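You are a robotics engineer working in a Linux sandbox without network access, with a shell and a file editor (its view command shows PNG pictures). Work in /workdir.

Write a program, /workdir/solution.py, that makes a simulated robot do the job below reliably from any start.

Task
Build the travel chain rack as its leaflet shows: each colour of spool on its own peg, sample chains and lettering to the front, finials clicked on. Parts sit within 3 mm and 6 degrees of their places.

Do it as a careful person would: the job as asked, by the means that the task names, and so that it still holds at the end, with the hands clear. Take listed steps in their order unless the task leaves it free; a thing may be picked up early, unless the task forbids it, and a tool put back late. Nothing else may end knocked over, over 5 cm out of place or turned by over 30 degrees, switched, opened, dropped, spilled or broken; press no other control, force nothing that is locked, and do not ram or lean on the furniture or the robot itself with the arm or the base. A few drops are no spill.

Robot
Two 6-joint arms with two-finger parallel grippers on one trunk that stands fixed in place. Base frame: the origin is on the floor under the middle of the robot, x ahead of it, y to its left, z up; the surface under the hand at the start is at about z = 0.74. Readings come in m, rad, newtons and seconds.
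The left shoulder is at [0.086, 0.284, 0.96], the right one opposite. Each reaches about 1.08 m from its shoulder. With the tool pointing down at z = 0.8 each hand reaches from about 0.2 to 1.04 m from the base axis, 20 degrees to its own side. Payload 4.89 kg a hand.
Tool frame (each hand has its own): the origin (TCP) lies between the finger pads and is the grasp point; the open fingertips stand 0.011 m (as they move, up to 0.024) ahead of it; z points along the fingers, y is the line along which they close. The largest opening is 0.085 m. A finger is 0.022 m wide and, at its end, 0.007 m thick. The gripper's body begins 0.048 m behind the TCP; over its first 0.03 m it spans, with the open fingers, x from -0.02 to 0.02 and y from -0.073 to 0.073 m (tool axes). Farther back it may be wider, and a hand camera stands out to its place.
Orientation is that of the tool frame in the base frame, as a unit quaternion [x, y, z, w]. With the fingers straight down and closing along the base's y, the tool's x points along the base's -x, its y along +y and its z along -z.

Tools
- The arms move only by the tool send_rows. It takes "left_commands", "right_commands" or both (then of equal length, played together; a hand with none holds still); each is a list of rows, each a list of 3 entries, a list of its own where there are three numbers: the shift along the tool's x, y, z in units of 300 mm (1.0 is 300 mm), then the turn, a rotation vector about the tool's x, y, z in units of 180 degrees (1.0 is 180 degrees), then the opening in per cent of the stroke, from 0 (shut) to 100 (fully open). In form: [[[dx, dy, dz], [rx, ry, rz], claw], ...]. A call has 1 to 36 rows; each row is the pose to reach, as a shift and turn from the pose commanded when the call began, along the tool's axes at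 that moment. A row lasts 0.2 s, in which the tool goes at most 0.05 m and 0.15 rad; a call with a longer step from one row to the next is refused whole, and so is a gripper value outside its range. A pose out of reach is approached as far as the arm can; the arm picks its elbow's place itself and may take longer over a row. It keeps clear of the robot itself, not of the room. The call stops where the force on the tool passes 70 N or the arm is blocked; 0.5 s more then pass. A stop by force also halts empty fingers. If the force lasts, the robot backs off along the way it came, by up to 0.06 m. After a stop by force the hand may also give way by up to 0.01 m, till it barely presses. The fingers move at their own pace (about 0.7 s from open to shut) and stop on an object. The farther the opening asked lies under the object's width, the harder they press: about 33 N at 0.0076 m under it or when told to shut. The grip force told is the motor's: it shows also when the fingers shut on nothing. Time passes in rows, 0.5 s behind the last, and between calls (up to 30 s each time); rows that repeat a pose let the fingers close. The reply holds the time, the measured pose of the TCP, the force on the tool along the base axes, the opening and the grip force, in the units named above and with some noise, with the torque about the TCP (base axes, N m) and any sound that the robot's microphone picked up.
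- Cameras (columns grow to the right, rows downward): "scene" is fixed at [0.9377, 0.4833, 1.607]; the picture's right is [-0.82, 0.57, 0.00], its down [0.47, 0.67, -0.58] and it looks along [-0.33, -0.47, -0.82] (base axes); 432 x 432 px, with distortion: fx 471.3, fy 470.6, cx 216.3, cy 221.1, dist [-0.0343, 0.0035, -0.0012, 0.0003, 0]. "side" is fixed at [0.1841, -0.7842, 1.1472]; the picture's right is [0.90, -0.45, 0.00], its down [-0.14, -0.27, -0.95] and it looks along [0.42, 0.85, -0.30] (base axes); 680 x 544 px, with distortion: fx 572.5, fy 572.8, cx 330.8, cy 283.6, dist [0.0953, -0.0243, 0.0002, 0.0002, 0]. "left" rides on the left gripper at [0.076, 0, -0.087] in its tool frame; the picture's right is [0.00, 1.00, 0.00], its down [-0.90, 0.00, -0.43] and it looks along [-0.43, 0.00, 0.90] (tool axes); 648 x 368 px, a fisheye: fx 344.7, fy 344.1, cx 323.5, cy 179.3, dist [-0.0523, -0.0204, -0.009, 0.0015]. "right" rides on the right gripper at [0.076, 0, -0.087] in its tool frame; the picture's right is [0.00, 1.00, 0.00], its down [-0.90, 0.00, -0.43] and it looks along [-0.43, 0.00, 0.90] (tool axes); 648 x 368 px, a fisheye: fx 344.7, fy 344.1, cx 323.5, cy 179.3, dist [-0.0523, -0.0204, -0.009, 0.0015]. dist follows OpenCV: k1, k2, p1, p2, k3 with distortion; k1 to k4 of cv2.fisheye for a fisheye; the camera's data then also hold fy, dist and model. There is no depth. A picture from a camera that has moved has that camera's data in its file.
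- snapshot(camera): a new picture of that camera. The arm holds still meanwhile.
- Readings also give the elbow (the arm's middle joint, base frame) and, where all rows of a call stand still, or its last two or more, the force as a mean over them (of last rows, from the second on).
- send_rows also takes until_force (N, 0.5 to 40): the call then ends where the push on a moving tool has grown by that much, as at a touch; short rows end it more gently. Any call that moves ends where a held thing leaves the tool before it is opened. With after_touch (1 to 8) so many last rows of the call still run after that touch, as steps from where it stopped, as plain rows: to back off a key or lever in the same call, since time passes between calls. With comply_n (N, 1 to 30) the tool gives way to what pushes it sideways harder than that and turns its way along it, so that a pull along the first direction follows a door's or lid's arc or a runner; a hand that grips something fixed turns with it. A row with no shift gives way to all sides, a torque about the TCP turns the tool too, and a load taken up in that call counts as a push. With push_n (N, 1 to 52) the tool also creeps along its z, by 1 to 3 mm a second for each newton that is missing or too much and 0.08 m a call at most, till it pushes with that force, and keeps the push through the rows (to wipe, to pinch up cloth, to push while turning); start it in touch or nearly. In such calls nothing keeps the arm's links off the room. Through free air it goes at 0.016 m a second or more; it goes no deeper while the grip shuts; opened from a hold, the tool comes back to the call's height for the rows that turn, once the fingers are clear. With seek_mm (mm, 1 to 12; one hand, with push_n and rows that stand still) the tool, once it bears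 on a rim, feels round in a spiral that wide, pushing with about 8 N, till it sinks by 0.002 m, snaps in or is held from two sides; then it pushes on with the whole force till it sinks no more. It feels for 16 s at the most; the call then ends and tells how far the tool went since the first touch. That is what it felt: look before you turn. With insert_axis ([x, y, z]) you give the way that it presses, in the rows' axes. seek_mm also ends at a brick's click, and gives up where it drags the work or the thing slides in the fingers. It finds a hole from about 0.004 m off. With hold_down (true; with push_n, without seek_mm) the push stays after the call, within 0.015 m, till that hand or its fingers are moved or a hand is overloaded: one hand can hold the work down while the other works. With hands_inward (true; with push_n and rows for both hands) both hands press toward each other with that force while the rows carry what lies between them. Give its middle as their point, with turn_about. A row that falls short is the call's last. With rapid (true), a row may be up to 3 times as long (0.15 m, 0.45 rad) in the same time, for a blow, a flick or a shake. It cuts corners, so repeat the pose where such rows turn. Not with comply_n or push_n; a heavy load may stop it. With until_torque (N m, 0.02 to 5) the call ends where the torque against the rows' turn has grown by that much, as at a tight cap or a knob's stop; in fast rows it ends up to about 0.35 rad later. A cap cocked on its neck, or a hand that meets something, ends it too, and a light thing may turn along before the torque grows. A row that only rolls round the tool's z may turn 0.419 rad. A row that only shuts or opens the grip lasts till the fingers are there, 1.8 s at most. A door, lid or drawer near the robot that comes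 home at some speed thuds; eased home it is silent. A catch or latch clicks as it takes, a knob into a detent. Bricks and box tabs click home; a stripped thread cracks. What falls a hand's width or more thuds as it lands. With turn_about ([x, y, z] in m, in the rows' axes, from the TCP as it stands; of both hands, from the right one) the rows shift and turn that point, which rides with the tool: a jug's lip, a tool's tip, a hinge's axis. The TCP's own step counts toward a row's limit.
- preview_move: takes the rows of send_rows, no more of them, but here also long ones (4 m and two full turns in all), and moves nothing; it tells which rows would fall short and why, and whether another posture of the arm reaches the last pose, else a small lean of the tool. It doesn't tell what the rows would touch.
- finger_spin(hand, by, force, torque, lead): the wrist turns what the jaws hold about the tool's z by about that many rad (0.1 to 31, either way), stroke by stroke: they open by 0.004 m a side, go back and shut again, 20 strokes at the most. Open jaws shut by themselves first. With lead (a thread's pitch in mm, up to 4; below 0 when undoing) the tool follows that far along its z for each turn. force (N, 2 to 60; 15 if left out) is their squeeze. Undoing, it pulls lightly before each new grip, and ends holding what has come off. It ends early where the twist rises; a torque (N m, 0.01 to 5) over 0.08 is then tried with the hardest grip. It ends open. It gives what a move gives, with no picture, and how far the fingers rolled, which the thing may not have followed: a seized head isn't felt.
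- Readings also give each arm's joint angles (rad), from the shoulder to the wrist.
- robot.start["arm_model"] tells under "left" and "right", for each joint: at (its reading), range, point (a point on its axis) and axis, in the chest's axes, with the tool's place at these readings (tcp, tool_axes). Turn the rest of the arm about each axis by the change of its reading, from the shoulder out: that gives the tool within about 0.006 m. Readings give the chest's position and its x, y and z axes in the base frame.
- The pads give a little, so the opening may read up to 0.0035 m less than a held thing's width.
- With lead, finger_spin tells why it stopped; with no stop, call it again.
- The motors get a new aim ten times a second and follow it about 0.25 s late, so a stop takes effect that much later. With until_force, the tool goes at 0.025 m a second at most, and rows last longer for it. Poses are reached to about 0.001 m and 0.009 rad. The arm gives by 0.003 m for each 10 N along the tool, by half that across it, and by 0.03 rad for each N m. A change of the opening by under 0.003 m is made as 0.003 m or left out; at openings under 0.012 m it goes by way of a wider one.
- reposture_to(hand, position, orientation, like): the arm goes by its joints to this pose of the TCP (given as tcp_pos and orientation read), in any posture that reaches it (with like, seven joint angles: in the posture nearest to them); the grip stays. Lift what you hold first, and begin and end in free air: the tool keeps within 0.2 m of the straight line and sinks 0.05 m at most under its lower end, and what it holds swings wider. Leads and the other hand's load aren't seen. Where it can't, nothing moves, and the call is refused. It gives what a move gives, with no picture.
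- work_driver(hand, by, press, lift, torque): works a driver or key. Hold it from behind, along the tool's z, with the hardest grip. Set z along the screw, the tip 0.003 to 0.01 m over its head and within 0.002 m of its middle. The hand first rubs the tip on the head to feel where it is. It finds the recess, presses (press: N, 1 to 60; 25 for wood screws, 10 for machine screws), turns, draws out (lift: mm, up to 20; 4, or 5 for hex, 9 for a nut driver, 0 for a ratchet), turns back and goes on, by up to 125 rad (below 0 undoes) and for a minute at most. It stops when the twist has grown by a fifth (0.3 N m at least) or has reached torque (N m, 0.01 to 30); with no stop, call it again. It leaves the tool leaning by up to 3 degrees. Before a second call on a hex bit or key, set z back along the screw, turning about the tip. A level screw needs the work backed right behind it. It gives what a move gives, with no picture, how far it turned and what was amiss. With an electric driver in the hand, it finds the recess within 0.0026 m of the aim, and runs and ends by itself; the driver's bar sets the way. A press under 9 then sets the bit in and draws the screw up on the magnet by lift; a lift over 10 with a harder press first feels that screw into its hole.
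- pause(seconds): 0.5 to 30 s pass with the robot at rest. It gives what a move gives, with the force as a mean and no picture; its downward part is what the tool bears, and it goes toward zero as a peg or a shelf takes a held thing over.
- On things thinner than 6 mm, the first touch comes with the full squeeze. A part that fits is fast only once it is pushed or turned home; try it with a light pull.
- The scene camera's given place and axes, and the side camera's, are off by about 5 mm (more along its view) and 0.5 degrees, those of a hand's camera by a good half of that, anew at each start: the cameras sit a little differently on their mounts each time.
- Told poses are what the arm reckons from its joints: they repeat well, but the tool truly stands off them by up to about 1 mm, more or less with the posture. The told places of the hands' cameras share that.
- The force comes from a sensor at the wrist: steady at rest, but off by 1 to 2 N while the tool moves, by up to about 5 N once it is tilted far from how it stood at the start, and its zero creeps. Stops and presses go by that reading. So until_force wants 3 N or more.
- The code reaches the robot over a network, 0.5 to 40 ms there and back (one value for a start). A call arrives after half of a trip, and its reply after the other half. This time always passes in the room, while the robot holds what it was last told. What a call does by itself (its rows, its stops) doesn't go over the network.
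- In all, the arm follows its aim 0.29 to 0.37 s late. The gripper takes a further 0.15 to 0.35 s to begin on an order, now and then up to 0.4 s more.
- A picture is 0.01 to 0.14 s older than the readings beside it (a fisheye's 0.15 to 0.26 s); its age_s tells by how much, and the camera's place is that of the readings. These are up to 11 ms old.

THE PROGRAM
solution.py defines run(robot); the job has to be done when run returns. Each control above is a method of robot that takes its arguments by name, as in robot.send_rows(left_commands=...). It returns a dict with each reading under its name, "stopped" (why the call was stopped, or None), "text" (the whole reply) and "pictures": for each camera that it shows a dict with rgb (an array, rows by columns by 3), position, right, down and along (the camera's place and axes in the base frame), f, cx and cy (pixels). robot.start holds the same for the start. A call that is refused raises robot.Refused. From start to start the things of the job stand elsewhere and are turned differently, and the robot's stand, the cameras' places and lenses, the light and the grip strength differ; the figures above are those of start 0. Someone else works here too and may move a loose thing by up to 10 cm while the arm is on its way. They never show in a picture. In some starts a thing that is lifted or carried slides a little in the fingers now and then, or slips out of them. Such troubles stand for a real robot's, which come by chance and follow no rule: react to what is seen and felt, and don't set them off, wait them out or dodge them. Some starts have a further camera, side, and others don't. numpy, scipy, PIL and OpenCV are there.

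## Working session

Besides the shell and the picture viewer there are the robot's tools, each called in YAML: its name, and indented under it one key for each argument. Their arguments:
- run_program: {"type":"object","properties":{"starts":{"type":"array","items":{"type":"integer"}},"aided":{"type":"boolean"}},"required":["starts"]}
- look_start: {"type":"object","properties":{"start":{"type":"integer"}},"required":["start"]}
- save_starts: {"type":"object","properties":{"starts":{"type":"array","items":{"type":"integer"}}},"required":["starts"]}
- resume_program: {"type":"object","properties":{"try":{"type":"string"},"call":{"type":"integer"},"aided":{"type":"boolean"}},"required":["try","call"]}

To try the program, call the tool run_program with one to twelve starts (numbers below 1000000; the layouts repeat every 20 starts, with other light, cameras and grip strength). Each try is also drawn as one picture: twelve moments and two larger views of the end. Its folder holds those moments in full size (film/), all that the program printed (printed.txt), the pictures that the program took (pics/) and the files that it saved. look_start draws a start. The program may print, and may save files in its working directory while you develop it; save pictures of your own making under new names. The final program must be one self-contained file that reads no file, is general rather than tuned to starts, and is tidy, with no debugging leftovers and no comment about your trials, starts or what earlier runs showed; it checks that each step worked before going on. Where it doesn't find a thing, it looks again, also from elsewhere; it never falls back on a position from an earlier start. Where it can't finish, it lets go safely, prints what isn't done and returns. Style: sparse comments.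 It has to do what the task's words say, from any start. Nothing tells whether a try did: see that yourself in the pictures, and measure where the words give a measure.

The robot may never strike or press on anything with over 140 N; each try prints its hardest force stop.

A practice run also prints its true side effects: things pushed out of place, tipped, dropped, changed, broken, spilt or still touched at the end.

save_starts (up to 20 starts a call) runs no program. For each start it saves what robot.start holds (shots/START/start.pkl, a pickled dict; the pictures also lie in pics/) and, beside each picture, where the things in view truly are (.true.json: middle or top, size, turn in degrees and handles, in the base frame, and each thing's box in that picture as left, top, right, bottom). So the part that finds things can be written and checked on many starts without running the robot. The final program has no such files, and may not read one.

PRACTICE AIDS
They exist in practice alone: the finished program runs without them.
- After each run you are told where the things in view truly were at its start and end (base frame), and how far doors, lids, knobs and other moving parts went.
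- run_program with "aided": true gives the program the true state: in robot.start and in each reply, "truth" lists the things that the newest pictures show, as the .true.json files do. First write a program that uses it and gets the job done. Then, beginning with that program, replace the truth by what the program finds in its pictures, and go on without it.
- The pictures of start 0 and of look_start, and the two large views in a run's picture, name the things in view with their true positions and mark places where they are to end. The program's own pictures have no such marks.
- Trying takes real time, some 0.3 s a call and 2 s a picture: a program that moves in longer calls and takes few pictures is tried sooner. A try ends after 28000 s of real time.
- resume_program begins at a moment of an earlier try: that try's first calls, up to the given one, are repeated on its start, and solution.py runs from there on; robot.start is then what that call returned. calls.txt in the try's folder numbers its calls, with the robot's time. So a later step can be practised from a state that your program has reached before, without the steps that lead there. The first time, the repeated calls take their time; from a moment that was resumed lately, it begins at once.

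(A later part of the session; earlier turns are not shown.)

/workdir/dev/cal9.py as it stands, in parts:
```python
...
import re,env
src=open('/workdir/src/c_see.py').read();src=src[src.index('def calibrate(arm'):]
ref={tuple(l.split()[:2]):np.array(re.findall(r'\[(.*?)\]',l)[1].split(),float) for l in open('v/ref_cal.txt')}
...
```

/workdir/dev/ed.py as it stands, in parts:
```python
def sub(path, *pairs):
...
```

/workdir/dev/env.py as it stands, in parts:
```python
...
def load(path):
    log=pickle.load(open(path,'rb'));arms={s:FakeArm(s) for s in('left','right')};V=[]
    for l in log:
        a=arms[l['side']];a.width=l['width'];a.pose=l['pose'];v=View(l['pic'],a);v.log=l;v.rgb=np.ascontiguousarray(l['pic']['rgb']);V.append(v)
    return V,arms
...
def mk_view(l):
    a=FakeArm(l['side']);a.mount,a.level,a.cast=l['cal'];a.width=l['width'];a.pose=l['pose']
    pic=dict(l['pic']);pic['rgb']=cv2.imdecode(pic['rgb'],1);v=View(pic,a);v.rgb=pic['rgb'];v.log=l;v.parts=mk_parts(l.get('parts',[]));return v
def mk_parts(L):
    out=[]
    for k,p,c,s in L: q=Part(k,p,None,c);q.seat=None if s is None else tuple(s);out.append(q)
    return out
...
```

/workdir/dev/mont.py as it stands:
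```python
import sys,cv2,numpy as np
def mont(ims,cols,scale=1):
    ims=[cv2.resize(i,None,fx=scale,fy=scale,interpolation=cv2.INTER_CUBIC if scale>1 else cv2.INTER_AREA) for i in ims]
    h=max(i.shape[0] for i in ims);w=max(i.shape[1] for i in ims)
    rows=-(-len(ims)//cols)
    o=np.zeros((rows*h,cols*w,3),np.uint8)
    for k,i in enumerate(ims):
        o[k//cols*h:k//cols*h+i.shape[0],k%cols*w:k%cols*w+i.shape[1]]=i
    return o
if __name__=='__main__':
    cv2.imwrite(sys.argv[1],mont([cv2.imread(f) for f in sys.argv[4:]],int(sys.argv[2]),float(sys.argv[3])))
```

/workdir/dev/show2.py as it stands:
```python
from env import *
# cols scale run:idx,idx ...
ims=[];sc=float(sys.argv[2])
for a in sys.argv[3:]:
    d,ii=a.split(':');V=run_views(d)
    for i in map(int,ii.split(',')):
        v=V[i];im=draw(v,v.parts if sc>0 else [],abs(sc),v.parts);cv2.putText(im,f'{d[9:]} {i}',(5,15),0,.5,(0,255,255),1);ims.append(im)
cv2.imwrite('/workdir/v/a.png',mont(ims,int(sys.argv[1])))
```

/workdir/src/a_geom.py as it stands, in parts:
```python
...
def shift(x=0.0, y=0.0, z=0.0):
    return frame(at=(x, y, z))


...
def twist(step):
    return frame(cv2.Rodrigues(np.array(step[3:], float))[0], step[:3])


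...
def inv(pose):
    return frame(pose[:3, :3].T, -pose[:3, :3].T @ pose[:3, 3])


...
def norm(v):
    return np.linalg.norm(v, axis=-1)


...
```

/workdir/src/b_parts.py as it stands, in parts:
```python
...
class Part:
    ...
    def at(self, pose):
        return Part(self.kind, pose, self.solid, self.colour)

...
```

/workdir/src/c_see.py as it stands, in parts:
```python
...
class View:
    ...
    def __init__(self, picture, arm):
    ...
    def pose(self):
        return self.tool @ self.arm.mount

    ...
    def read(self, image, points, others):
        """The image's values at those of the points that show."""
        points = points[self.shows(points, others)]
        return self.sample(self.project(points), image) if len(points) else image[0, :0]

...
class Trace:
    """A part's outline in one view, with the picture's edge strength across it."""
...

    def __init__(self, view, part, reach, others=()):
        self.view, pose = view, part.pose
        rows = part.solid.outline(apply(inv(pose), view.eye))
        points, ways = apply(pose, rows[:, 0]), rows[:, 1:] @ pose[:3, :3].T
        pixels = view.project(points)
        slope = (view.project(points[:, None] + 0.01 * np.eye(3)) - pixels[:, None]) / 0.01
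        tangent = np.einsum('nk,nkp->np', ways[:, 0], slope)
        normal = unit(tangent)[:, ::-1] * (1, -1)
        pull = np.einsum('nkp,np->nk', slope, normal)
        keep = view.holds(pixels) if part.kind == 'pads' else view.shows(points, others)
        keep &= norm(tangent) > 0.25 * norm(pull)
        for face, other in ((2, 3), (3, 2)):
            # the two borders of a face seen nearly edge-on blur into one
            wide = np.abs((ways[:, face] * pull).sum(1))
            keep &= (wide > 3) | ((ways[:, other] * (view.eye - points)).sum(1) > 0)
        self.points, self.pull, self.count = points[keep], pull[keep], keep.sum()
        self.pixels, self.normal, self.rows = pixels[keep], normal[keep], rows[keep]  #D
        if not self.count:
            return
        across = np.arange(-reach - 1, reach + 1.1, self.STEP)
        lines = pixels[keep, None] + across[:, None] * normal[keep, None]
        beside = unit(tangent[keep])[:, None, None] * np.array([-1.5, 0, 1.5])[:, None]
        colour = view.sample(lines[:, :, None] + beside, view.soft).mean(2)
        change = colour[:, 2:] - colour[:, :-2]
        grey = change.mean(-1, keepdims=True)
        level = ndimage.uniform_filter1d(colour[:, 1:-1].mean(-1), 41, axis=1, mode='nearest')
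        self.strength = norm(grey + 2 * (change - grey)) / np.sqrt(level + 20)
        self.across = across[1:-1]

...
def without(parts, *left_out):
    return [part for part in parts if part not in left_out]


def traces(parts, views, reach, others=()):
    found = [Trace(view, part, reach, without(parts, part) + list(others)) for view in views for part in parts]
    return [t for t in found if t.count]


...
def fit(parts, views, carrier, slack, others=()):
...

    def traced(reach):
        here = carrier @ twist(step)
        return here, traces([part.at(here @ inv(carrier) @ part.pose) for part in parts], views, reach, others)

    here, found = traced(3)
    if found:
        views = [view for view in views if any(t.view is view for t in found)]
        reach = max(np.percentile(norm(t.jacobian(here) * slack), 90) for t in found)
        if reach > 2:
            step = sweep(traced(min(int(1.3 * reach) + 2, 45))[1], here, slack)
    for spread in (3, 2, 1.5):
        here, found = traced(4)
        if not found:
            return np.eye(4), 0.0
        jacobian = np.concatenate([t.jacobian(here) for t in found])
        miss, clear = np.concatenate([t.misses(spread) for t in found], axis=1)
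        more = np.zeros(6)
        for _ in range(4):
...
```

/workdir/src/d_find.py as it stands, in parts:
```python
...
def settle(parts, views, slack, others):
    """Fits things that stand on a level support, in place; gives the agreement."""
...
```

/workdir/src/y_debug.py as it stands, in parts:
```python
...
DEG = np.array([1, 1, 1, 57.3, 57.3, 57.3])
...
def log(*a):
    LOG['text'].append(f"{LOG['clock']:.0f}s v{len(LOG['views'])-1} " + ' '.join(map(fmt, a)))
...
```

View /workdir/v/a.png

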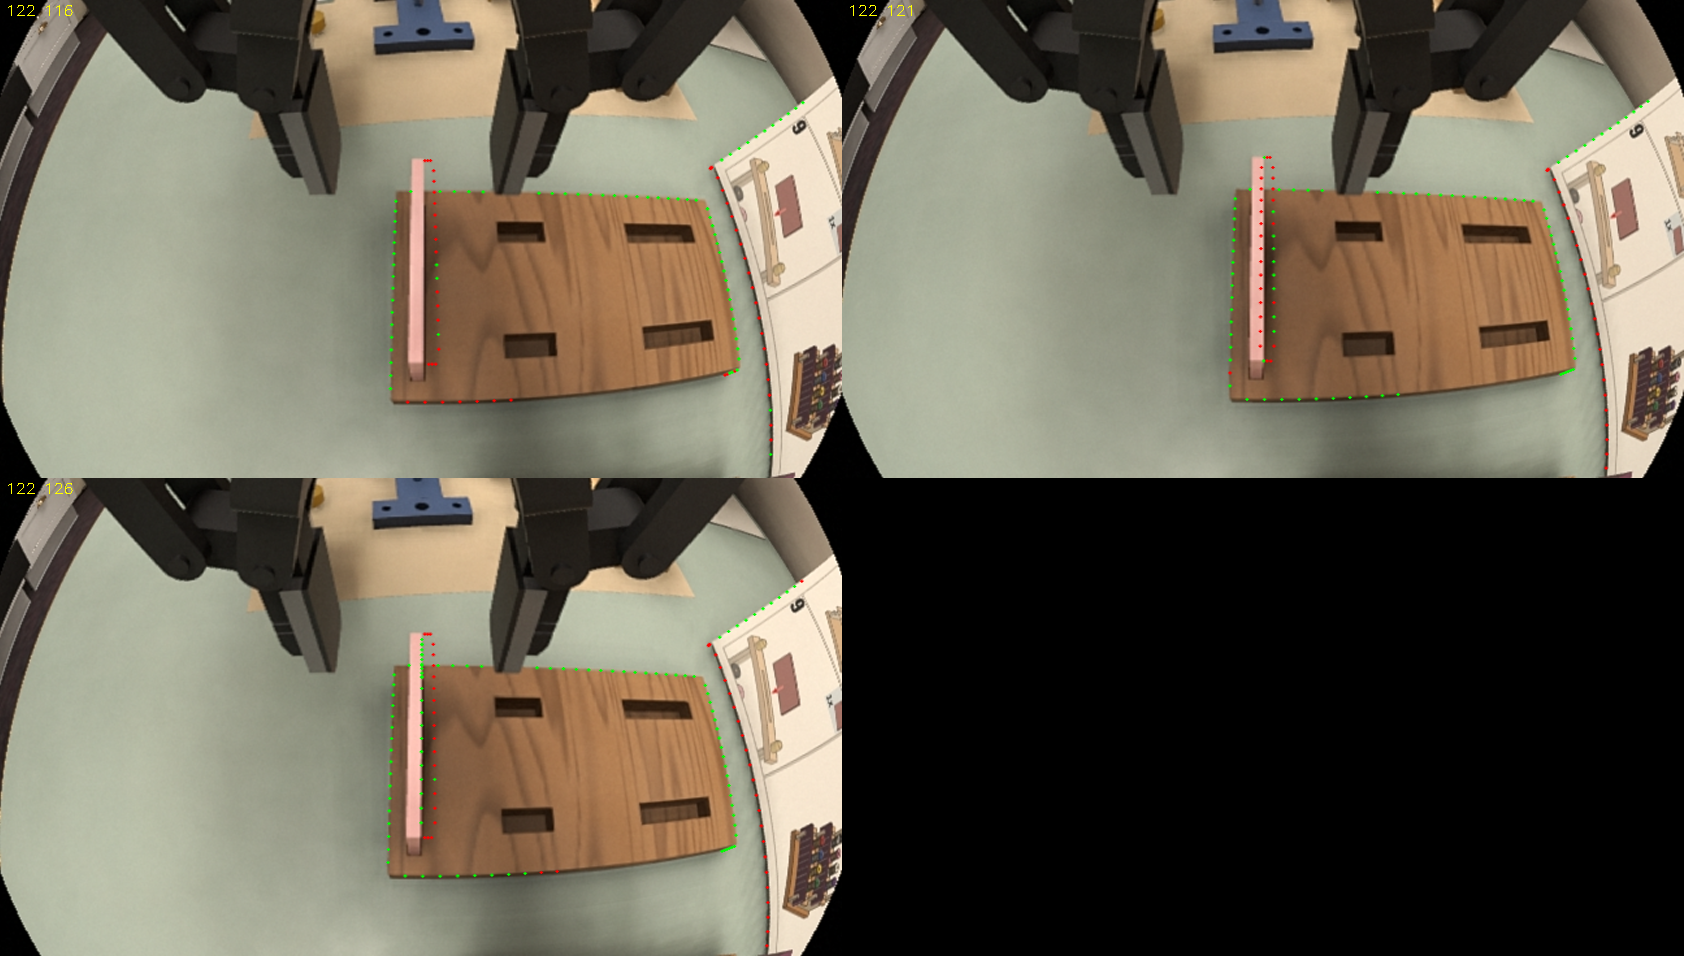

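```bash
cd /workdir && cat src/d_find.py; cat dev/env.py
```

```text
# ---------------------------------------------------------------- finding things
# Hues are log red, log blue and log brightness against the table's.

WOOD = (0.22, -0.18, 0.0), (0.12, 0.12, 0.5)
LOOKS = {
    'base': ((0.29, -0.29, 0.0), (0.12, 0.1, 0.5)), 'shelf': WOOD, 'rail': WOOD,
    'cheek': ((0.18, -0.11, -0.05), (0.09, 0.09, 0.5)),
    'bar': ((0.5, 0.26, -0.8), (0.18, 0.13, 0.5)),
    'sign': ((0.25, 0.03, 0.0), (0.12, 0.08, 0.5)),
    'finial': ((0.35, -0.75, -0.7), (0.2, 0.35, 0.6)),
    'stand': ((0.35, -0.22, -0.7), (0.14, 0.12, 0.35)),
    'easel': ((0.1, 0.04, 0.1), (0.06, 0.07, 0.4)),
    'table': ((0.01, -0.005, -0.2), (0.035, 0.035, 0.3)),
    'mat': ((0.17, -0.12, -0.15), (0.035, 0.03, 0.3)),
}
PAINTS = {
    'green': (-0.49, -0.33, -0.32), 'white': (0.06, 0.06, 0.36), 'red': (0.88, 0.02, -0.31),
    'black': (0.07, 0.08, -0.61), 'purple': (0.39, 0.62, -0.12), 'blue': (-0.19, 0.51, -0.19),
    'yellow': (0.1, -0.59, 0.05), 'pink': (0.26, 0.19, 0.24),
}
LOOKS.update({paint: (hue, (0.06 + 0.25 * norm(hue[:2]),) * 2 + (0.4,)) for paint, hue in PAINTS.items()})
ROUND = ('spool', 'finial')
PALE = ('base', 'cheek', 'shelf', 'rail', 'sign', 'white', 'easel', 'leaflet')
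# kind, count and the merit from which a find is sure
STOCK = (('base', 1, 0.5), ('stand', 1, 0.5), ('easel', 1, 0.4), ('bar', 2, 0.5), ('shelf', 2, 0.5), ('rail', 1, 0.5),
         ('spool', 8, 0.55), ('finial', 2, 0.7))
FALLS = {
    'spool': [('y', 90)], 'finial': [('y', 90), ('y', 180)], 'cheek': [('y', 90), ('y', -90)],
    'bar': [('x', 90), ('x', 180)], 'shelf': [('x', 90), ('x', 120)], 'rail': [('x', 90), ('x', 180)], 'sign': [('x', 90)],
}


def likeness(hues, kind):
    if kind not in LOOKS:
        return np.ones(hues.shape[:-1], np.float32)
    middle, spread = np.float32(LOOKS[kind])
    return 1 / (1 + ((((hues - middle) / spread) ** 2).sum(-1) / 3) ** 3)


def coloured(view, kind):
    """Where the view shows the kind's colour; pale things may be burnt out to white."""
    if kind not in view.masks:
        burnt = np.float32(view.soft[..., :2].sum(-1) > 480) * (kind in PALE)
        view.masks[kind] = np.maximum(likeness(view.hue, kind) * (1 - likeness(view.hue, 'table')), 0.8 * burnt)
    return view.masks[kind]


def edges_of(hue, like, faint):
    """Edges beside a colour, as complex numbers with twice their direction."""
    slope = sum(part * cv2.Sobel(hue, -1, *order) for part, order in ((1 / 8, (0, 1)), (1j / 8, (1, 0))))
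    doubled = (slope ** 2).sum(-1)
    return cv2.dilate(like, np.ones((5, 5))) * doubled / (np.abs(doubled) + faint ** 2)


class Chart:
    """A grid over a piece of the table, onto which views are laid."""
    CELL = 2.0

    def __init__(self, low=(230, -680), high=(1230, 680)):
        self.low = np.array(low, float)
        self.shape = tuple(4 * cv2.getOptimalDFTSize(int(n)) for n in (high - self.low) / self.CELL / 4)

    def lay(self, view, height, image):
        """The image as it would lie at this height, and how well the view sees each cell."""
        coarse = grid(*[np.arange(1.5, n, 4) for n in self.shape]) * self.CELL + self.low
        points = np.c_[coarse, np.full(len(coarse), height)].reshape(self.shape[0] // 4, -1, 3)
        sight = view.eye - points
        fine = np.dstack([view.project(points), 1e5 * np.maximum(sight[..., 2], 0) / norm(sight) ** 3])
        u, v, weight = cv2.split(cv2.resize(np.float32(fine), self.shape[::-1]))
        return cv2.remap(image, u, v, cv2.INTER_LINEAR), weight * cv2.remap(view.clear, u, v, cv2.INTER_NEAREST)

    def edges(self, views, height, kind):
        total, seen = np.zeros(self.shape, np.complex64), np.full(self.shape, 0.1, np.float32)
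        for view in views:
            hue, weight = self.lay(view, height, view.hue)
            total += weight * edges_of(hue, likeness(hue, kind), 0.05)
            seen += weight
        return total / seen

    def spots(self, views, kind, rest, count):
        """The likeliest poses of a part that lies on the table as rest tells."""
        solid = SOLIDS[kind]
        rows = solid.outline(apply(inv(rest), (1, 2, 9000)))
        points, tangents = apply(rest, rows[:, 0]), rows[:, 1] @ rest[:3, :3].T
        flat = (np.abs(tangents[:, 2]) < 0.8) & (rows[:, 2] @ rest[2, :3] > -0.05)
        points, tangents = points[flat], tangents[flat]
        spectrum = fft.fft2(self.edges(views, TABLE + np.median(points[:, 2]), kind))
        size = norm(points[:, :2]).max()
        yaws = [0] if kind in ROUND and abs(rest[2, 2]) > 0.9 else np.linspace(0, 360, 2 * int(size / 2 + 6), False)
        best, best_yaw = np.full(self.shape, -1.0), np.zeros(self.shape)
        for yaw in yaws:
            cells = np.rint(apply(turn('z', yaw), points)[:, :2] / self.CELL).astype(int) % self.shape
            stamp = np.zeros(self.shape, np.complex64)
            np.add.at(stamp, tuple(cells.T), -(apply(turn('z', yaw), tangents) @ (1, 1j, 0)) ** 2 / len(cells))
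            score = fft.ifft2(spectrum * fft.fft2(stamp).conj()).real
            best_yaw[score > best], best = yaw, np.maximum(best, score)
        peaks = np.argwhere((best == ndimage.maximum_filter(best, 7)) & (best > 0.1))
        peaks = peaks[np.argsort(-best[tuple(peaks.T)])[:count]]
        return [shift(*(self.low + cell * self.CELL), TABLE) @ turn('z', best_yaw[tuple(cell)]) @ rest for cell in peaks]


class Clutter:
    """Things that are not of the kit, as the space where no view sees through to the ground."""
    CELL = 6.0

    def __init__(self, views, parts):
        self.bounds = np.array([(300, -640, TABLE + 3), (1060, 720, TABLE + 240)])
        axes = [np.arange(a, b, self.CELL) for a, b in self.bounds.T]
        points = grid(*axes)
        votes = np.zeros(len(points))
        for view in views:
            ground = np.float32(self.may_show(view, 'table') | self.may_show(view, 'mat'))
            ground = cv2.morphologyEx(cv2.medianBlur(ground, 5), cv2.MORPH_OPEN, np.ones((7, 7)))
            verdict = view.clear * view.beside(parts) * (1 - 100 * ground)
            left = votes >= 0
            votes[left] += ndimage.map_coordinates(verdict, view.project(points[left])[:, ::-1].T, order=0)
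        votes = votes.reshape([*map(len, axes)])
        # things need a foot, and what lies before the table's edge is the floor
        feet = ndimage.binary_opening((votes[..., :2] >= 3).any(2), np.ones((2, 2)))
        table = np.cumsum(votes[..., 0] < 0, axis=0) > 3
        filled = (votes >= 3) & ndimage.binary_dilation(feet & table, iterations=3)[..., None]
        sure = (axes[2] < TABLE + 12) | ndimage.binary_erosion(votes >= 5)
        filled = ndimage.binary_propagation(sure & filled, np.ones((3, 3, 3)), filled)
        filled[..., 0] = feet
        self.filled, self.votes = filled, votes  #D
        filled = np.maximum.accumulate(filled[..., ::-1], axis=2)[..., ::-1]
        self.field = self.CELL * (ndimage.distance_transform_edt(~filled) - ndimage.distance_transform_edt(filled) - 0.5)

    @staticmethod
    def may_show(view, kind):
        """Where the view has the kind's colour, if the channels that are burnt out are taken to match."""
        red, blue, _ = view.arm.cast + LOOKS[kind][0]
        levels, burnt = np.log(view.soft + 8) - (red, 0, blue), view.soft > 248
        missing = burnt * (levels.max(-1, keepdims=True) - levels)
        return (likeness(view.hue + missing @ view.SHADES, kind) > 0.5) & ~burnt.all(-1)

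    def distance(self, points):
        return ndimage.map_coordinates(self.field, (points - self.bounds[0]).T / self.CELL, order=1, mode='nearest')

    def discount(self, part):
        """What a find is worth there: other things may well look like the part."""
        return 1 - 0.25 * (self.distance(apply(part.pose, part.solid.core)) < 15).mean()


def settle(parts, views, slack, others):
    """Fits things that stand on a level support, in place; gives the agreement."""
    first = parts[0]
    carrier = shift(*first.middle) @ turn('z', bearing(first.pose[:, 0 if abs(first.pose[2, 0]) < 0.7 else 1]))
    spin = 0 if first.kind in ROUND and abs(first.pose[2, 2]) > 0.9 else np.degrees(slack / first.solid.radius)
    move, share = fit(parts, views, carrier, (slack, slack, 0, 0, 0, min(spin, 12)), others)
    for part in parts:
        part.pose = move @ part.pose
    return share


def overlaps(part, others, share=0.04):
    core = apply(part.pose, part.solid.core)
    return any((other.distance(core) < 0).mean() > share for other in others)


def paint_misfits(part, views, others):
    """How unlike each paint the upper sides of a spool's flanges look."""
    points = np.concatenate([ring(12) * r + (0, 0, z) for r, z in ((8.5, 0), (8.5, 43), (13.5, 2.2), (13.5, 40.8))])
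    normals = np.r_[[-UP] * 12, [UP] * 12, ring(12), ring(12)] @ part.pose[:3, :3].T
    points, normals = apply(part.pose, points[normals[:, 2] > 0.6]), normals[normals[:, 2] > 0.6]
    hues = np.concatenate([view.hues(points[normals @ unit(view.eye - part.middle) > 0.35], others) for view in views])
    if not len(hues):
        return np.full(len(PAINTS), 0.3)
    return np.percentile(norm((hues[:, None] - list(PAINTS.values())) * (1, 1, 0.4)), 65, axis=0)


def resembles(part, views, others):
    """From 0 to 1: whether the part has its colour and, if small, stands on plain ground."""
    others = without(others, part)
    if part.kind == 'spool':
        misfits = paint_misfits(part, views, others)
        misfit = misfits[list(PAINTS).index(part.colour)] if part.colour else misfits.min()
        share = np.clip(2 - (2 * misfit - misfits.min()) / 0.35, 0, 1)
    else:
        core = apply(part.pose, part.solid.core)
        likes = np.concatenate([view.read(coloured(view, part.kind), core, others) for view in views])
        share = min(1, 2 * likes.mean()) if len(likes) else 0.0
    if part.kind in ROUND:
        ground = ring(16) * (part.solid.radius + 3) + (*part.middle[:2], TABLE)
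        around = np.concatenate([view.hues(ground, [part, *others]) for view in views])
        if len(around):
            share *= min(1, 1.4 * (norm((around - np.median(around, 0)) * (1, 1, 0.7)) < 0.3).mean())
    return share


def merit_of(part, share, views, others):
    seen = len({t.view for t in traces([part], views, 1, others)})
    return share * resembles(part, views, others) * min(1, (seen + 2) / (min(len(views), 3) + 2))


def rests(kind):
    """The poses in which a part can lie on the table, upright first."""
    solid = SOLIDS[kind]
    turns = [turn(axis, angle) for axis, angle in FALLS.get(kind, ())]
    return [np.eye(4)] + [shift(*-apply(t, solid.middle)[:2], -apply(t, solid.skin)[:, 2].min()) @ t for t in turns]


def find(sample, count, views, known, chart, lying=(np.eye(4),), riders=()):
    """Up to count parts like the sample, best first, each in a list with what rides on it."""
    found = []
    for rest in lying:
        for pose in chart.spots(views, sample.kind, rest, 2 * count + 8):
            for flip in (0, 180) if riders else (0,):
                about = shift(*sample.solid.middle)
                part = sample.at(pose @ about @ turn('z', flip) @ inv(about))
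                group = [part] + [Part(rider, part.pose @ seat) for rider, seat in riders]
                if not overlaps(part, known) and resembles(part, views, known + group) > 0.3:
                    share = settle(group, views, 20 if part.kind == 'easel' else 5, known)
                    found.append((merit_of(part, share, views, known + group[1:]), group))
    kept = []
    for share, group in sorted(found, key=lambda f: -f[0]):
        if share > 0.4 and len(kept) < count and not overlaps(group[0], sum(kept, [])):
            group[0].merit = share
            kept.append(group)
    DBG.append([(round(float(s), 2), g in kept, g[0]) for s, g in sorted(found, key=lambda f: -f[0]) if g in kept or not overlaps(g[0], sum(kept, []))])  #D
    return kept


def front_evidence(part, views, others):
    """Above zero where the part's front is where its pose has it, below zero where it is opposite."""
    others, votes = without(others, part), 0.0
    for view in views:
        def seen(*axes):
            points = apply(part.pose, grid(*axes))
            hues = view.hues(points, others)
            return hues if len(hues) > 0.45 * len(points) else None

        eye = apply(inv(part.pose), view.eye) - part.solid.middle
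        side, square = np.sign(eye[1]), abs(eye[1]) / norm(eye)
        weight = (square > 0.25) * square * (350 / norm(eye)) ** 2
        if part.kind == 'base':
            wood, slot = (seen((-90, 90), s * np.arange(18, 31, 3), [21]) for s in (-1, 1))
            if wood is not None and slot is not None:
                votes += np.median(wood[:, 2]) - np.median(slot[:, 2])
        elif part.kind == 'bar':
            gaps, chains = (seen(np.arange(x, 71, 20), [side * 8], np.arange(18, 43, 3)) for x in (-60, -70))
            if gaps is not None and chains is not None:
                DBG.append((side, weight, gaps[:, :2].mean() - chains[:, :2].mean()))  #D
                votes -= side * weight * np.clip((gaps[:, :2].mean() - chains[:, :2].mean()) / 0.025 - 1, -1, 1)
        elif part.kind == 'sign':
            face = seen(np.arange(-36, 37, 1.5), [side * 2.5], np.arange(16, 41, 3))
            if face is not None:
                votes -= side * weight * np.clip(np.ptp(np.percentile(face[:, 2], (5, 95))) / 0.1 - 2.4, -1, 1)
    return votes


def face(part, views, others):
    """Turns a part's pose round if its front is seen on the other side."""
    if not part.front_known:
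        evidence = front_evidence(part, views, others)
        log('front', part.name, evidence)  #D
        part.front_known = abs(evidence) > 0.2
        if evidence < 0:
            part.pose = part.pose @ turn('z', 180)


def take_stock(arms, views):
    """Calibrates the cameras and finds the whole kit."""
    own = [(arm, [view for view in views if view.arm is arm]) for arm in arms]
    for arm, seen in own:
        calibrate_roughly(arm, seen)
    parts = []
    for kind, count, _ in STOCK:
        chart = Chart()
        if kind == 'easel' and parts:
            chart = Chart(parts[0].middle[:2] - 420, parts[0].middle[:2] + 420)
        if kind == 'finial':
            for arm, seen in own:
                calibrate(arm, seen, parts)
        for first, *riders in find(Part(kind), count, views, parts, chart, riders=RIDERS.get(kind, ())):
            parts += [first, *riders]
            for rider in riders:
                rider.carrier = first
    spools = [part for part in parts if part.kind == 'spool']
    misfits = np.reshape([paint_misfits(spool, views, without(parts, spool)) for spool in spools], (-1, len(PAINTS)))
    for k, paint in zip(*linear_sum_assignment(misfits)):
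        spools[k].colour = list(PAINTS)[paint]
    for part in parts:
        if part.kind not in ('easel', 'leaflet'):
            settle([part], views, 2, parts)
            face(part, views, parts)
    return parts


import glob,sys,pickle,json,time,os
sys.path.insert(0,'/workdir/dev')
from mont import mont
for f in sorted(glob.glob('/workdir/src/[a-y]*.py')):
    exec(compile(open(f).read(),f,'exec'))
np.set_printoptions(precision=2,suppress=True,linewidth=170)
class FakeArm:
    def __init__(s,side): s.mount=MOUNT.copy(); s.side=side; s.level=0.
def draw(view,parts,sc=2,others=()):
    im=cv2.resize(view.rgb[...,::-1],None,fx=sc,fy=sc,interpolation=cv2.INTER_CUBIC)
    for part in parts:
        t=Trace(view,part,3,without(others,part))
        if not t.count: continue
        m,w=t.misses(1.5)
        for p,mm,ww in zip(t.pixels,m,w):
            q=(p+.5)*sc-.5
            cv2.circle(im,(int(q[0]*16),int(q[1]*16)),16 if sc>1 else 8,(0,255,0) if abs(mm)<.8 and ww>.5 else (0,0,255),-1,cv2.LINE_AA,4)
    return cv2.rotate(im,cv2.ROTATE_180)
KIND={'travel':'base','stepped':'cheek','peg':'shelf','velvet':'bar','grooved':'rail'}
def truth_parts(things):
    out=[]
    for t in things:
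        w=t['name'].split()[0];k=KIND.get(w,'spool')
        p=Part(k,shift(t['centre'][0]*1e3,t['centre'][1]*1e3,t['foot_top_z'][0]*1e3)@turn('z',t['yaw']))
        if k=='spool': p.colour=w
        out.append(p)
    return out
def load(path):
    log=pickle.load(open(path,'rb'));arms={s:FakeArm(s) for s in('left','right')};V=[]
    for l in log:
        a=arms[l['side']];a.width=l['width'];a.pose=l['pose'];v=View(l['pic'],a);v.log=l;v.rgb=np.ascontiguousarray(l['pic']['rgb']);V.append(v)
    return V,arms
def truth_of(s): return truth_parts(json.load(open(f'/workdir/shots/{s%20}/pics/000_scene.true.json'))['things'])
SURV={int(f.split('start')[1].split('/')[0]):f for f in sorted(glob.glob('/workdir/runs/00[678]_*/log.pkl'))}
def cached(s):
    V,arms=load(SURV[s]);A,K=pickle.load(open(f'/workdir/v/k{s}.pkl','rb'))
    for k,a in arms.items(): a.mount,a.level,a.cast=A[k]
    return V,arms,[Part(*k) for k in K]
def crop(v,p,r=30,sc=2):
    q=v.project(p);im=cv2.getRectSubPix(v.rgb[...,::-1].copy(),(2*r,2*r),(float(q[0]),float(q[1])))
    return cv2.resize(cv2.rotate(im,cv2.ROTATE_180),None,fx=sc,fy=sc,interpolation=cv2.INTER_CUBIC)
def run_views(d):
    out=[]
    for l in pickle.load(open(glob.glob(f'/workdir/runs/{d}/log.pkl')[-1],'rb')):
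        a=FakeArm(l['side']);a.mount,a.level,a.cast=l['cal'];a.width=l['width'];a.pose=l['pose']
        pic=dict(l['pic']);pic['rgb']=cv2.imdecode(pic['rgb'],1);v=View(pic,a);v.rgb=pic['rgb'];v.log=l
        v.parts=[]
        for k,p,c,s in l.get('parts',[]): q=Part(k,p,None,c);q.seat=None if s is None else tuple(s);v.parts.append(q)
        out.append(v)
    return out
def surveyed(d):
    V=run_views(d);n=13 if int(d[:3])>10 else 11;P=[v.parts for v in V if v.parts][0];f=f'/workdir/v/cal{d}.pkl'
    cal=pickle.load(open(f,'rb')) if os.path.exists(f) else {}
    for side in ('left','right'):
        a=FakeArm(side);S=[v for v in V[:n] if v.arm.side==side]
        for v in S: v.arm=a
        if side not in cal: calibrate_roughly(a,S);calibrate(a,S,P);cal[side]=a.mount,a.cast
        a.mount,a.cast=cal[side]
    pickle.dump(cal,open(f,'wb'));return V[:n],P
def mk_view(l):
    a=FakeArm(l['side']);a.mount,a.level,a.cast=l['cal'];a.width=l['width'];a.pose=l['pose']
    pic=dict(l['pic']);pic['rgb']=cv2.imdecode(pic['rgb'],1);v=View(pic,a);v.rgb=pic['rgb'];v.log=l;v.parts=mk_parts(l.get('parts',[]));return v
def mk_parts(L):
    out=[]
    for k,p,c,s in L: q=Part(k,p,None,c);q.seat=None if s is None else tuple(s);out.append(q)
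    return out
def case(f):
    c=pickle.load(open(f,'rb'));cl=Clutter.__new__(Clutter);cl.bounds,fl=pickle.load(open(f"/workdir/v/clut_{c['run']}.pkl",'rb'));cl.field=np.float32(fl)
    p=Part(c['kind'],c['pose'],None,c['colour']);p.origin=c.get('origin',shift(z=-22)@p.pose)
    return p,[mk_view(l) for l in c['views']],mk_parts(c['others']),cl,c['true']
```

```bash
cd /workdir && export OMP_NUM_THREADS=1 && sed -n 75,221p src/a_geom.py; grep -n "sign" src/b_parts.py
```

```text
def apart(a, b):
    step = untwist(inv(a) @ b)
    return norm(step[:3]), np.degrees(norm(step[3:]))


def grid(*axes):
    return np.stack(np.meshgrid(*axes, indexing='ij'), -1).reshape(-1, len(axes))


def ring(count):
    angle = np.arange(count) * 2 * np.pi / count
    return np.stack([np.cos(angle), np.sin(angle), 0 * angle], -1)


class Solid:
    """Boxes (x0, x1, y0, y1, z0, z1), upright rods (x, y, radius, z0, z1, domed) and bores (x, y, radius, z).

    Blunt boxes have chamfers in place of edges."""

    def __init__(self, boxes=(), rods=(), bores=(), blunt=()):
        self.boxes = np.sort(np.array([*boxes, *blunt], float).reshape(-1, 3, 2), axis=2)
        self.sharp = self.boxes[:len(boxes)]
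        self.rods, self.bores = list(rods), list(bores)
        hulls = [(x - r, x + r, y - r, y + r, z0, z1) for x, y, r, z0, z1, _ in rods]
        self.hulls = np.concatenate([self.boxes, np.reshape(hulls, (-1, 3, 2))])
        self.low, self.high = self.hulls[..., 0].min(0), self.hulls[..., 1].max(0)
        self.middle, self.radius = (self.low + self.high) / 2, norm(self.high - self.low) / 2
        self.corners = grid(*zip(self.low, self.high))

    def distance(self, points):
        """Signed distance of the points from the solid."""
        best = np.full(points.shape[:-1], np.inf)
        for box in self.boxes:
            out = np.maximum(box[:, 0] - points, points - box[:, 1])
            best = np.minimum(best, norm(np.maximum(out, 0)) + np.minimum(out.max(-1), 0))
        for x, y, r, z0, z1, _ in self.rods:
            side = norm(points[..., :2] - (x, y)) - r
            end = np.maximum(z0 - points[..., 2], points[..., 2] - z1)
            outside = np.hypot(np.maximum(side, 0), np.maximum(end, 0))
            best = np.minimum(best, outside + np.minimum(np.maximum(side, end), 0))
        return best

    def hides(self, points, eye, grow=0.0):
        ray = eye - points
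        ray = np.where(np.abs(ray) < 1e-9, 1e-9, ray)

        def crosses(low, high):
            a, b = (low - grow - points) / ray, (high + grow - points) / ray
            return np.maximum(np.minimum(a, b).max(1), 0) < np.minimum(np.maximum(a, b).min(1), 1)

        hidden = np.zeros(len(points), bool)
        if not crosses(self.low, self.high).any():
            return hidden
        for box in self.boxes:
            hidden |= crosses(box[:, 0], box[:, 1])
        for x, y, r, z0, z1, domed in self.rods:
            off, flat = points[:, :2] - (x, y), (ray[:, :2] ** 2).sum(1)
            mid = -(off * ray[:, :2]).sum(1) / flat
            half = np.sqrt(np.maximum(mid ** 2 - ((off ** 2).sum(1) - (r + grow) ** 2) / flat, 0))
            top = z1 + grow if grow > 0 else z1 - r * domed
            a, b = (z0 - grow - points[:, 2]) / ray[:, 2], (top - points[:, 2]) / ray[:, 2]
            enter = np.maximum(np.maximum(mid - half, np.minimum(a, b)), 0)
            hidden |= enter < np.minimum(np.minimum(mid + half, np.maximum(a, b)), 1)
        return hidden

    @cached_property
    def skin(self):
        """Points all over the surface."""
        points = [grid(*[np.linspace(a, b, int((b - a) / 5) + 2) for a, b in box]) for box in self.boxes]
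        for x, y, r, z0, z1, _ in self.rods:
            points += [ring(int(r) + 4) * r + (x, y, z) for z in np.linspace(z0, z1, int((z1 - z0) / 5) + 2)]
            points += [ring(5) * r / 2 + (x, y, z) for z in (z0, z1)]
        points = np.concatenate(points)
        return points[self.distance(points) > -0.01]

    @cached_property
    def core(self):
        """A few points well inside."""
        points = grid(*[np.linspace(a + 2, b - 2, 9) for a, b in zip(self.low, self.high)])
        points = points[self.distance(points) < -1.9]
        return points[::len(points) // 70 + 1]

    def face_width(self, points, along, inward):
        steps = np.arange(0.25, 60, 0.5)
        walk = points[:, None] + steps[:, None] * along
        on = (self.distance(walk + 0.1 * inward) <= 0) & (self.distance(walk - 0.1 * inward) > 0)
        return np.cumprod(on, 1).sum(1)[:, None] * 0.5 * along

    @cached_property
    def edges(self):
        """Rows of point, tangent, way out and the spans of the two faces that meet there."""
        rows, axes = [], np.eye(3)
        for box, k, i, j in itertools.product(self.sharp, range(3), (0, 1), (0, 1)):
            a, b = (k + 1) % 3, (k + 2) % 3
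            count = int((box[k, 1] - box[k, 0]) ** 0.6) + 1
            points = np.zeros((count, 3))
            points[:, k] = np.linspace(*box[k], 2 * count + 3)[2:-1:2]
            points[:, a], points[:, b] = box[a, i], box[b, j]
            u, v = axes[a] * (1 - 2 * i), axes[b] * (1 - 2 * j)
            around = points[:, None] + 0.1 * np.array([u - v, v - u, -u - v])
            points = points[(self.distance(around) > 0).all(1)]
            if len(points):
                rows.append((points, axes[k], -u - v, self.face_width(points, u, v), self.face_width(points, v, u)))
        for x, y, r, z0, z1, domed in self.rods:
            out = ring(int(2 * r) + 6)
            for z, sign in ((z0, -1), (z1, 1))[:2 - domed]:
                if self.distance(np.array([x + r - 0.1, y, z + 0.1 * sign])) > 0:
                    rows.append((out * r + (x, y, z), np.cross(UP, out), out + sign * UP, -out * r, sign * (z0 - z1) * UP))
        for x, y, r, z in self.bores:
            out = ring(14)
            sign = np.sign(z - self.middle[2])
            rows.append((out * r + (x, y, z), np.cross(UP, out), sign * UP, -out * 2 * r, -out * 2 * r))
        return np.concatenate([np.stack(np.broadcast_arrays(*row), 1) for row in rows])

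    def outline(self, eye):
        """The edges and contours that show from the eye, as rows like those of edges."""
        rows = []
        for x, y, r, z0, z1, domed in self.rods:
            top = np.array([x, y, z1 - r * domed])
            flat = (eye - top) * (1, 1, 0)
            if norm(flat) > 2 * r and top[2] - z0 > 6:
                near = r / norm(flat)
                heights = np.linspace(z0 - top[2] + 2, -1, 6)[:, None] * UP
                for sign in (-1, 1):
                    out = unit(flat) * near + sign * np.sqrt(1 - near ** 2) * np.cross(UP, unit(flat))
                    rows.append((top + heights + r * out, UP, out, -out * 2 * r, -out * 2 * r))
            if domed:
                sight, near = unit(eye - top), r / norm(eye - top)
                side = unit(np.cross(sight, UP + 1e-6))
                out = ring(int(2 * r) + 8) @ np.array([side, np.cross(sight, side), sight])
                out = out * np.sqrt(1 - near ** 2) + sight * near
                out = out[out[:, 2] > 0]
                rows.append((top + r * out, unit(np.cross(sight, out)), out, -out * 2 * r, -out * 2 * r))
        rows = np.concatenate([self.edges] + [np.stack(np.broadcast_arrays(*row), 1) for row in rows])
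        return rows[~self.hides(rows[:, 0] + 0.02 * rows[:, 2], eye)]


def plate(half_x, half_y, z0, z1, x0, x1, gaps):
    """Boxes of a plate with slots from x0 to x1 at both its ends; gaps are their spans in y."""
    boxes = [(-x0, x0, -half_y, half_y, z0, z1)]
    for s in (-1, 1):
        boxes.append((s * x1, s * half_x, -half_y, half_y, z0, z1))
        boxes += [(s * x0, s * x1, a, b, z0, z1) for a, b in np.r_[-half_y, np.ravel(gaps), half_y].reshape(-1, 2)]
    return boxes


20:    'sign': Solid([(-45, 45, -2.5, 2.5, 0, 50)]),
26:    'stand': [('cheek', shift(-30, 0, 6)), ('cheek', shift(30, 0, 6)), ('sign', shift(0, -103.1, 10))],
37:        self.front_known = kind not in ('base', 'bar', 'sign')
```

```bash
cd /workdir && export OMP_NUM_THREADS=1 && cat dev/ed.py && cat > dev/conf2.py <<'EOF'
from env import *
import re
from collections import defaultdict
rng=np.random.default_rng(0)
res=defaultdict(list)
for d in sorted(glob.glob('/workdir/runs/'+sys.argv[1])):
    name=os.path.basename(d)
    L=pickle.load(open(d+'/log.pkl','rb'));T=open(d+'/log.txt').read().split('\n')
    T=[t for t in T if '   move' not in t]
    for a,b in zip(T,T[1:]):
        if '== plan' in a and ' confirm ' in b:
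            i=int(b.split()[1][1:]);v=mk_view(L[i]);nm=b.split(' confirm ')[1].split(' 1 ')[0]
            c=[p for p in v.parts if p.name==nm]
            if not c: continue
            p=min(c,key=lambda p:norm((p.middle-v.tool[:3,3])[:2]))
            if p.kind=='spool' and rng.random()<.7: continue
            others=without(v.parts,p)
            st=np.array(b.split('[')[1].split(']')[0].split(),float)/DEG
            sh=float(b.split('[')[0].split()[-1])
            ref=p.pose if sh<.5 or norm(st[:3])<3 else p.pose@inv(twist(st))
            if sh<.5: ref=p.pose@inv(twist(st))
            for k in range(4):
                q=p.at(shift(*rng.normal(0,1.3,2),0)@ref)
                s=settle([q],[v],5,others)
                res[p.kind].append((norm(q.middle-p.at(ref).middle),s,name,i))
for k,r in res.items():
    e=np.array([x[0] for x in r]);s=np.array([x[1] for x in r])
    print(k,len(r),'bad',(e>1.5).sum(),'low',(s<.5).sum(),'med',np.median(e).round(2),np.median(s).round(2),sorted({(x[2][9:],x[3]) for x in r if x[0]>1.5})[:10])
EOF
cd dev && (python conf2.py '014_*' > /tmp/a.txt & python conf2.py '017_*' > /tmp/b.txt; wait; cat /tmp/a.txt /tmp/b.txt)
```

```text
def sub(path, *pairs):
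    p='/workdir/src/'+path; s=open(p).read()
    for a,b in zip(pairs[::2],pairs[1::2]):
        if isinstance(a,tuple):
            i=s.index(a[0]); j=s.index(a[1],i) if a[1] else len(s); s=s[:i]+b+s[j:]
        else:
            assert s.count(a)==1,(s.count(a),a); s=s.replace(a,b)
    open(p,'w').write(s)
cheek 124 bad 5 low 5 med 0.01 0.87 [('111', 13), ('114', 45)]
shelf 88 bad 0 low 0 med 0.01 0.95 []
spool 100 bad 0 low 0 med 0.01 0.9 []
bar 88 bad 29 low 0 med 0.01 0.95 [('101', 61), ('101', 65), ('103', 61), ('103', 65), ('104', 65), ('107', 61), ('107', 65), ('108', 72), ('109', 61), ('109', 65)]
rail 48 bad 0 low 0 med 0.01 1.0 []
finial 92 bad 4 low 4 med 0.01 0.98 [('113', 84)]
sign 44 bad 3 low 1 med 0.01 1.0 [('104', 81), ('113', 93), ('119', 81)]
cheek 72 bad 0 low 0 med 0.01 0.88 []
shelf 108 bad 4 low 4 med 0.01 0.95 [('133', 21)]
spool 52 bad 0 low 0 med 0.02 0.86 []
bar 76 bad 2 low 0 med 0.03 0.96 [('122', 81), ('122', 86)]
rail 28 bad 0 low 0 med 0.0 1.0 []
finial 72 bad 4 low 0 med 0.02 0.96 [('133', 142)]
sign 56 bad 5 low 0 med 0.01 1.0 [('131', 86), ('133', 146)]
stand 4 bad 0 low 0 med 0.32 0.97 []
```

```bash
cd /workdir && export OMP_NUM_THREADS=1 && grep -h -A0 "v61 confirm\|v65 confirm" runs/014_start10[1347]/log.txt | cut -c1-100; grep "v81 confirm\|v86 confirm" runs/017_start122/log.txt; grep -n "'bar'" src/b_parts.py; cd dev; python show2.py 2 1.3 014_start101:61,65 017_start122:81 014_start111:13
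```

```text
422s v61 confirm bar 1 0.95 [-1.1 0.28 -0.00 -0.00 0.00 -0.09]
--
453s v65 confirm bar 1 0.94 [-0.95 0.30 -0.00 -0.00 -0.00 -0.06]
--
435s v61 confirm bar 1 0.99 [-1.3 -0.27 -0.00 0.00 -0.00 -0.11]
--
466s v65 confirm bar 1 0.97 [0.12 0.20 0.00 -0.00 -0.00 -0.11]
--
410s v61 confirm bar 1 0.90 [-0.13 -0.50 0.00 0.00 0.00 -0.06]
--
440s v65 confirm bar 1 0.90 [-0.00 0.13 0.00 0.00 -0.00 0.09]
--
410s v61 confirm bar 1 0.96 [-0.16 0.17 0.00 -0.00 0.00 0.08]
--
446s v65 confirm bar 1 0.95 [0.08 -0.45 0.00 0.00 -0.00 -0.10]
720s v81 confirm bar 1 0.97 [-0.08 0.44 0.00 -0.00 0.00 0.02]
754s v86 confirm bar 1 0.94 [0.25 0.22 0.00 0.00 0.00 -0.01]
12:    'bar': Solid([(-110, 110, -7, 7, 14, 52), (-83.5, 83.5, -7, 7, 0, 14),
37:        self.front_known = kind not in ('base', 'bar', 'sign')
```

View /workdir/v/a.png

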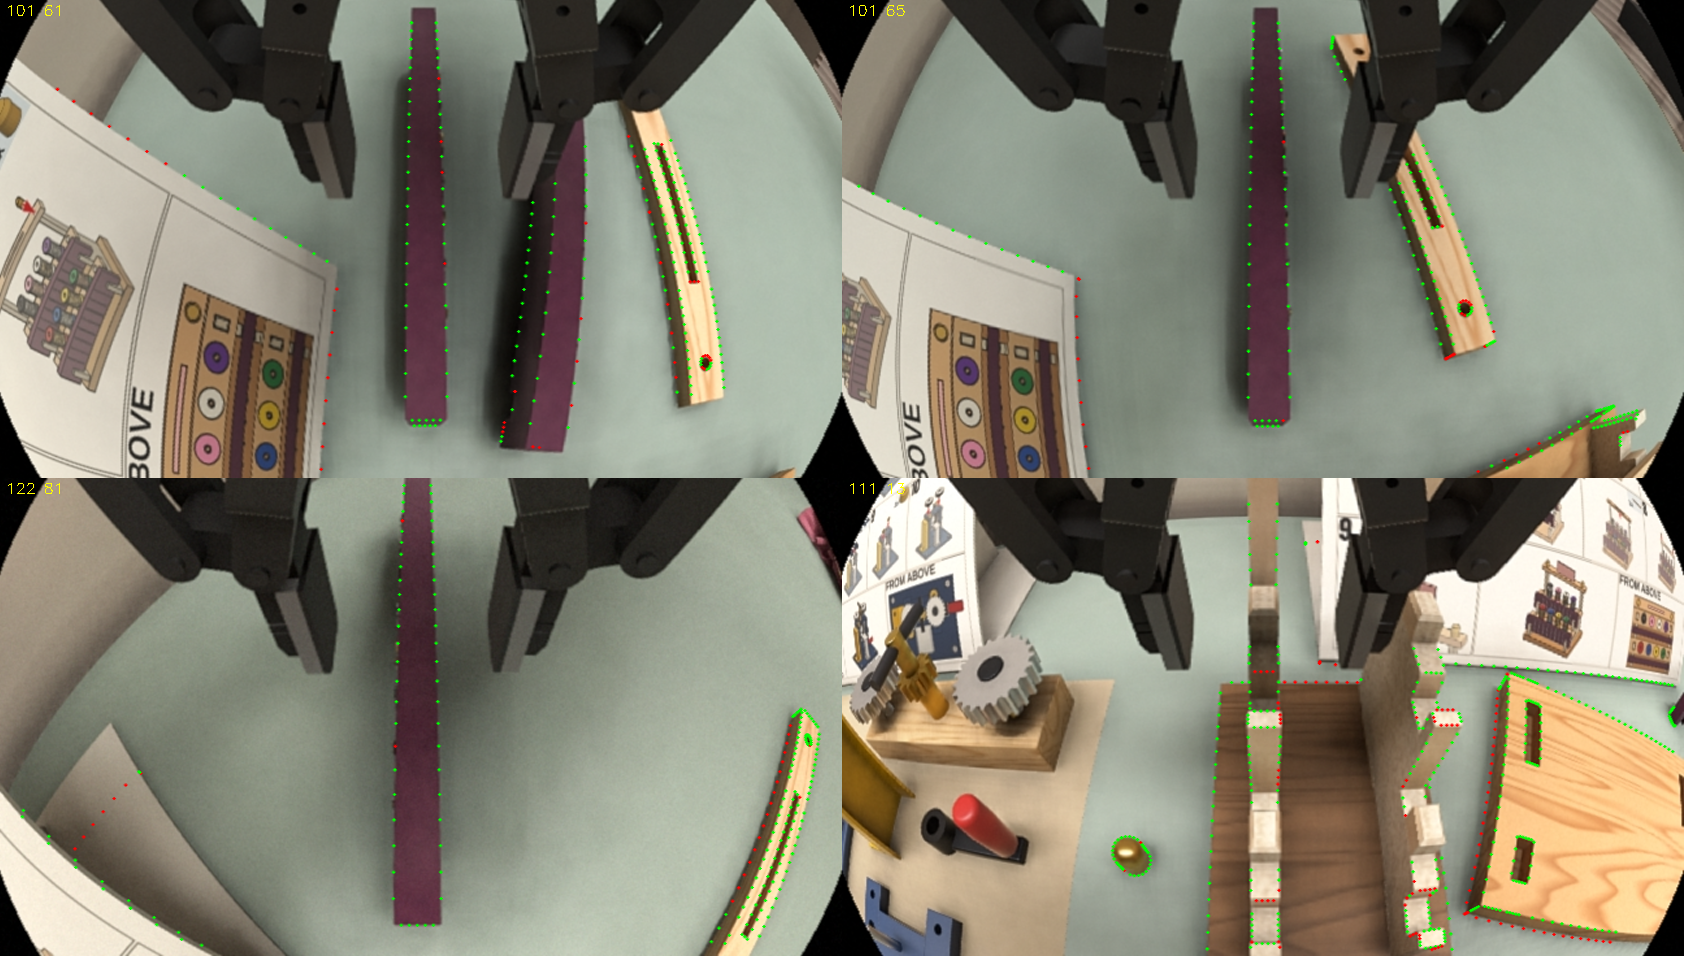

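```bash
cd /workdir && export OMP_NUM_THREADS=1 && cp -r src bak/src_0820 && cd dev && python - <<'EOF'
from ed import sub
sub('c_see.py',"""        for face, other in ((2, 3), (3, 2)):
            # the two borders of a face seen nearly edge-on blur into one
""","""        for face, other in () if rough else ((2, 3), (3, 2)):
            # the two borders of a face seen nearly edge-on blur into one
""","def __init__(self, view, part, reach, others=()):","def __init__(self, view, part, reach, others=(), rough=False):",
"""def traces(parts, views, reach, others=()):
    found = [Trace(view, part, reach, without(parts, part) + list(others)) for view in views for part in parts]""",
"""def traces(parts, views, reach, others=(), rough=False):
    found = [Trace(view, part, reach, without(parts, part) + list(others), rough) for view in views for part in parts]""",
"""    def traced(reach):
        here = carrier @ twist(step)
        return here, traces([part.at(here @ inv(carrier) @ part.pose) for part in parts], views, reach, others)""",
"""    def traced(reach, rough=False):
        here = carrier @ twist(step)
        return here, traces([part.at(here @ inv(carrier) @ part.pose) for part in parts], views, reach, others, rough)""",
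"traced(min(int(1.3 * reach) + 2, 45))[1]","traced(min(int(1.3 * reach) + 2, 45), rough=True)[1]")
EOF
(python conf2.py '014_*' > /tmp/a.txt & python conf2.py '017_*' > /tmp/b.txt; wait; cat /tmp/a.txt /tmp/b.txt)
cat > sg.py <<'EOF'
from env import *
rng=np.random.default_rng(0)
for d,ii in (('017_start122',(116,121)),('017_start131',(86,)),('017_start133',(146,)),('014_start104',(81,)),('014_start113',(93,)),('014_start119',(81,))):
    L=pickle.load(open(f'/workdir/runs/{d}/log.pkl','rb'))
    for i in ii:
        v=mk_view(L[i]);P=[mk_parts(l['parts']) for l in L[:i] if 'parts' in l][-1]
        p=[p for p in P if p.kind=='sign'][0];out=[]
        for k in range(30):
            q=p.at(shift(*rng.normal(0,1.3,2)*(k>0),0)@p.pose);s=settle([q],[v],5,without(P,p));out.append((*(inv(p.pose)@q.pose)[:2,3],s))
        out=np.array(out);m=np.median(out,0);print(d,i,m,[o for o in out if norm((o-m)[:2])>1][:4])
EOF
python sg.py
```

```text
cheek 124 bad 5 low 5 med 0.01 0.87 [('111', 13), ('114', 45)]
shelf 88 bad 0 low 0 med 0.01 0.95 []
spool 100 bad 0 low 0 med 0.01 0.9 []
bar 88 bad 30 low 0 med 0.01 0.95 [('101', 61), ('101', 65), ('103', 61), ('103', 65), ('104', 65), ('107', 61), ('107', 65), ('108', 72), ('109', 61), ('109', 65)]
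rail 48 bad 0 low 0 med 0.01 1.0 []
finial 92 bad 4 low 4 med 0.01 0.98 [('113', 84)]
sign 44 bad 1 low 0 med 0.01 1.0 [('113', 93)]
cheek 72 bad 0 low 0 med 0.01 0.88 []
shelf 108 bad 4 low 4 med 0.01 0.95 [('133', 21)]
spool 52 bad 0 low 0 med 0.02 0.86 []
bar 76 bad 2 low 0 med 0.03 0.96 [('122', 81), ('122', 86)]
rail 28 bad 0 low 0 med 0.01 1.0 []
finial 72 bad 4 low 0 med 0.02 0.96 [('133', 142)]
sign 56 bad 6 low 1 med 0.01 1.0 [('122', 116), ('131', 86), ('133', 146)]
stand 4 bad 0 low 0 med 0.32 0.97 []
017_start122 116 [-0.78 -0.18  1.  ] [array([ 3.11, -0.22,  0.84]), array([ 3.11, -0.22,  0.84])]
017_start122 121 [-0.19 -0.06  1.  ] [array([ 2.9 , -0.05,  0.81]), array([ 2.87, -0.06,  0.81])]
017_start131 86 [-0.25 -0.14  1.  ] [array([ 4.4 , -0.15,  0.9 ])]
017_start133 146 [0.11 0.21 0.47] [array([0.11, 5.22, 0.62]), array([0.11, 5.22, 0.62]), array([-0.61, -2.17,  0.47]), array([-1.47, -1.78,  0.35])]
014_start104 81 [0.03 0.45 0.91] []
014_start113 93 [0.17 0.41 0.99] [array([4.53, 0.42, 0.88])]
014_start119 81 [0.07 0.11 1.  ] [array([4.66, 0.12, 0.8 ])]
```

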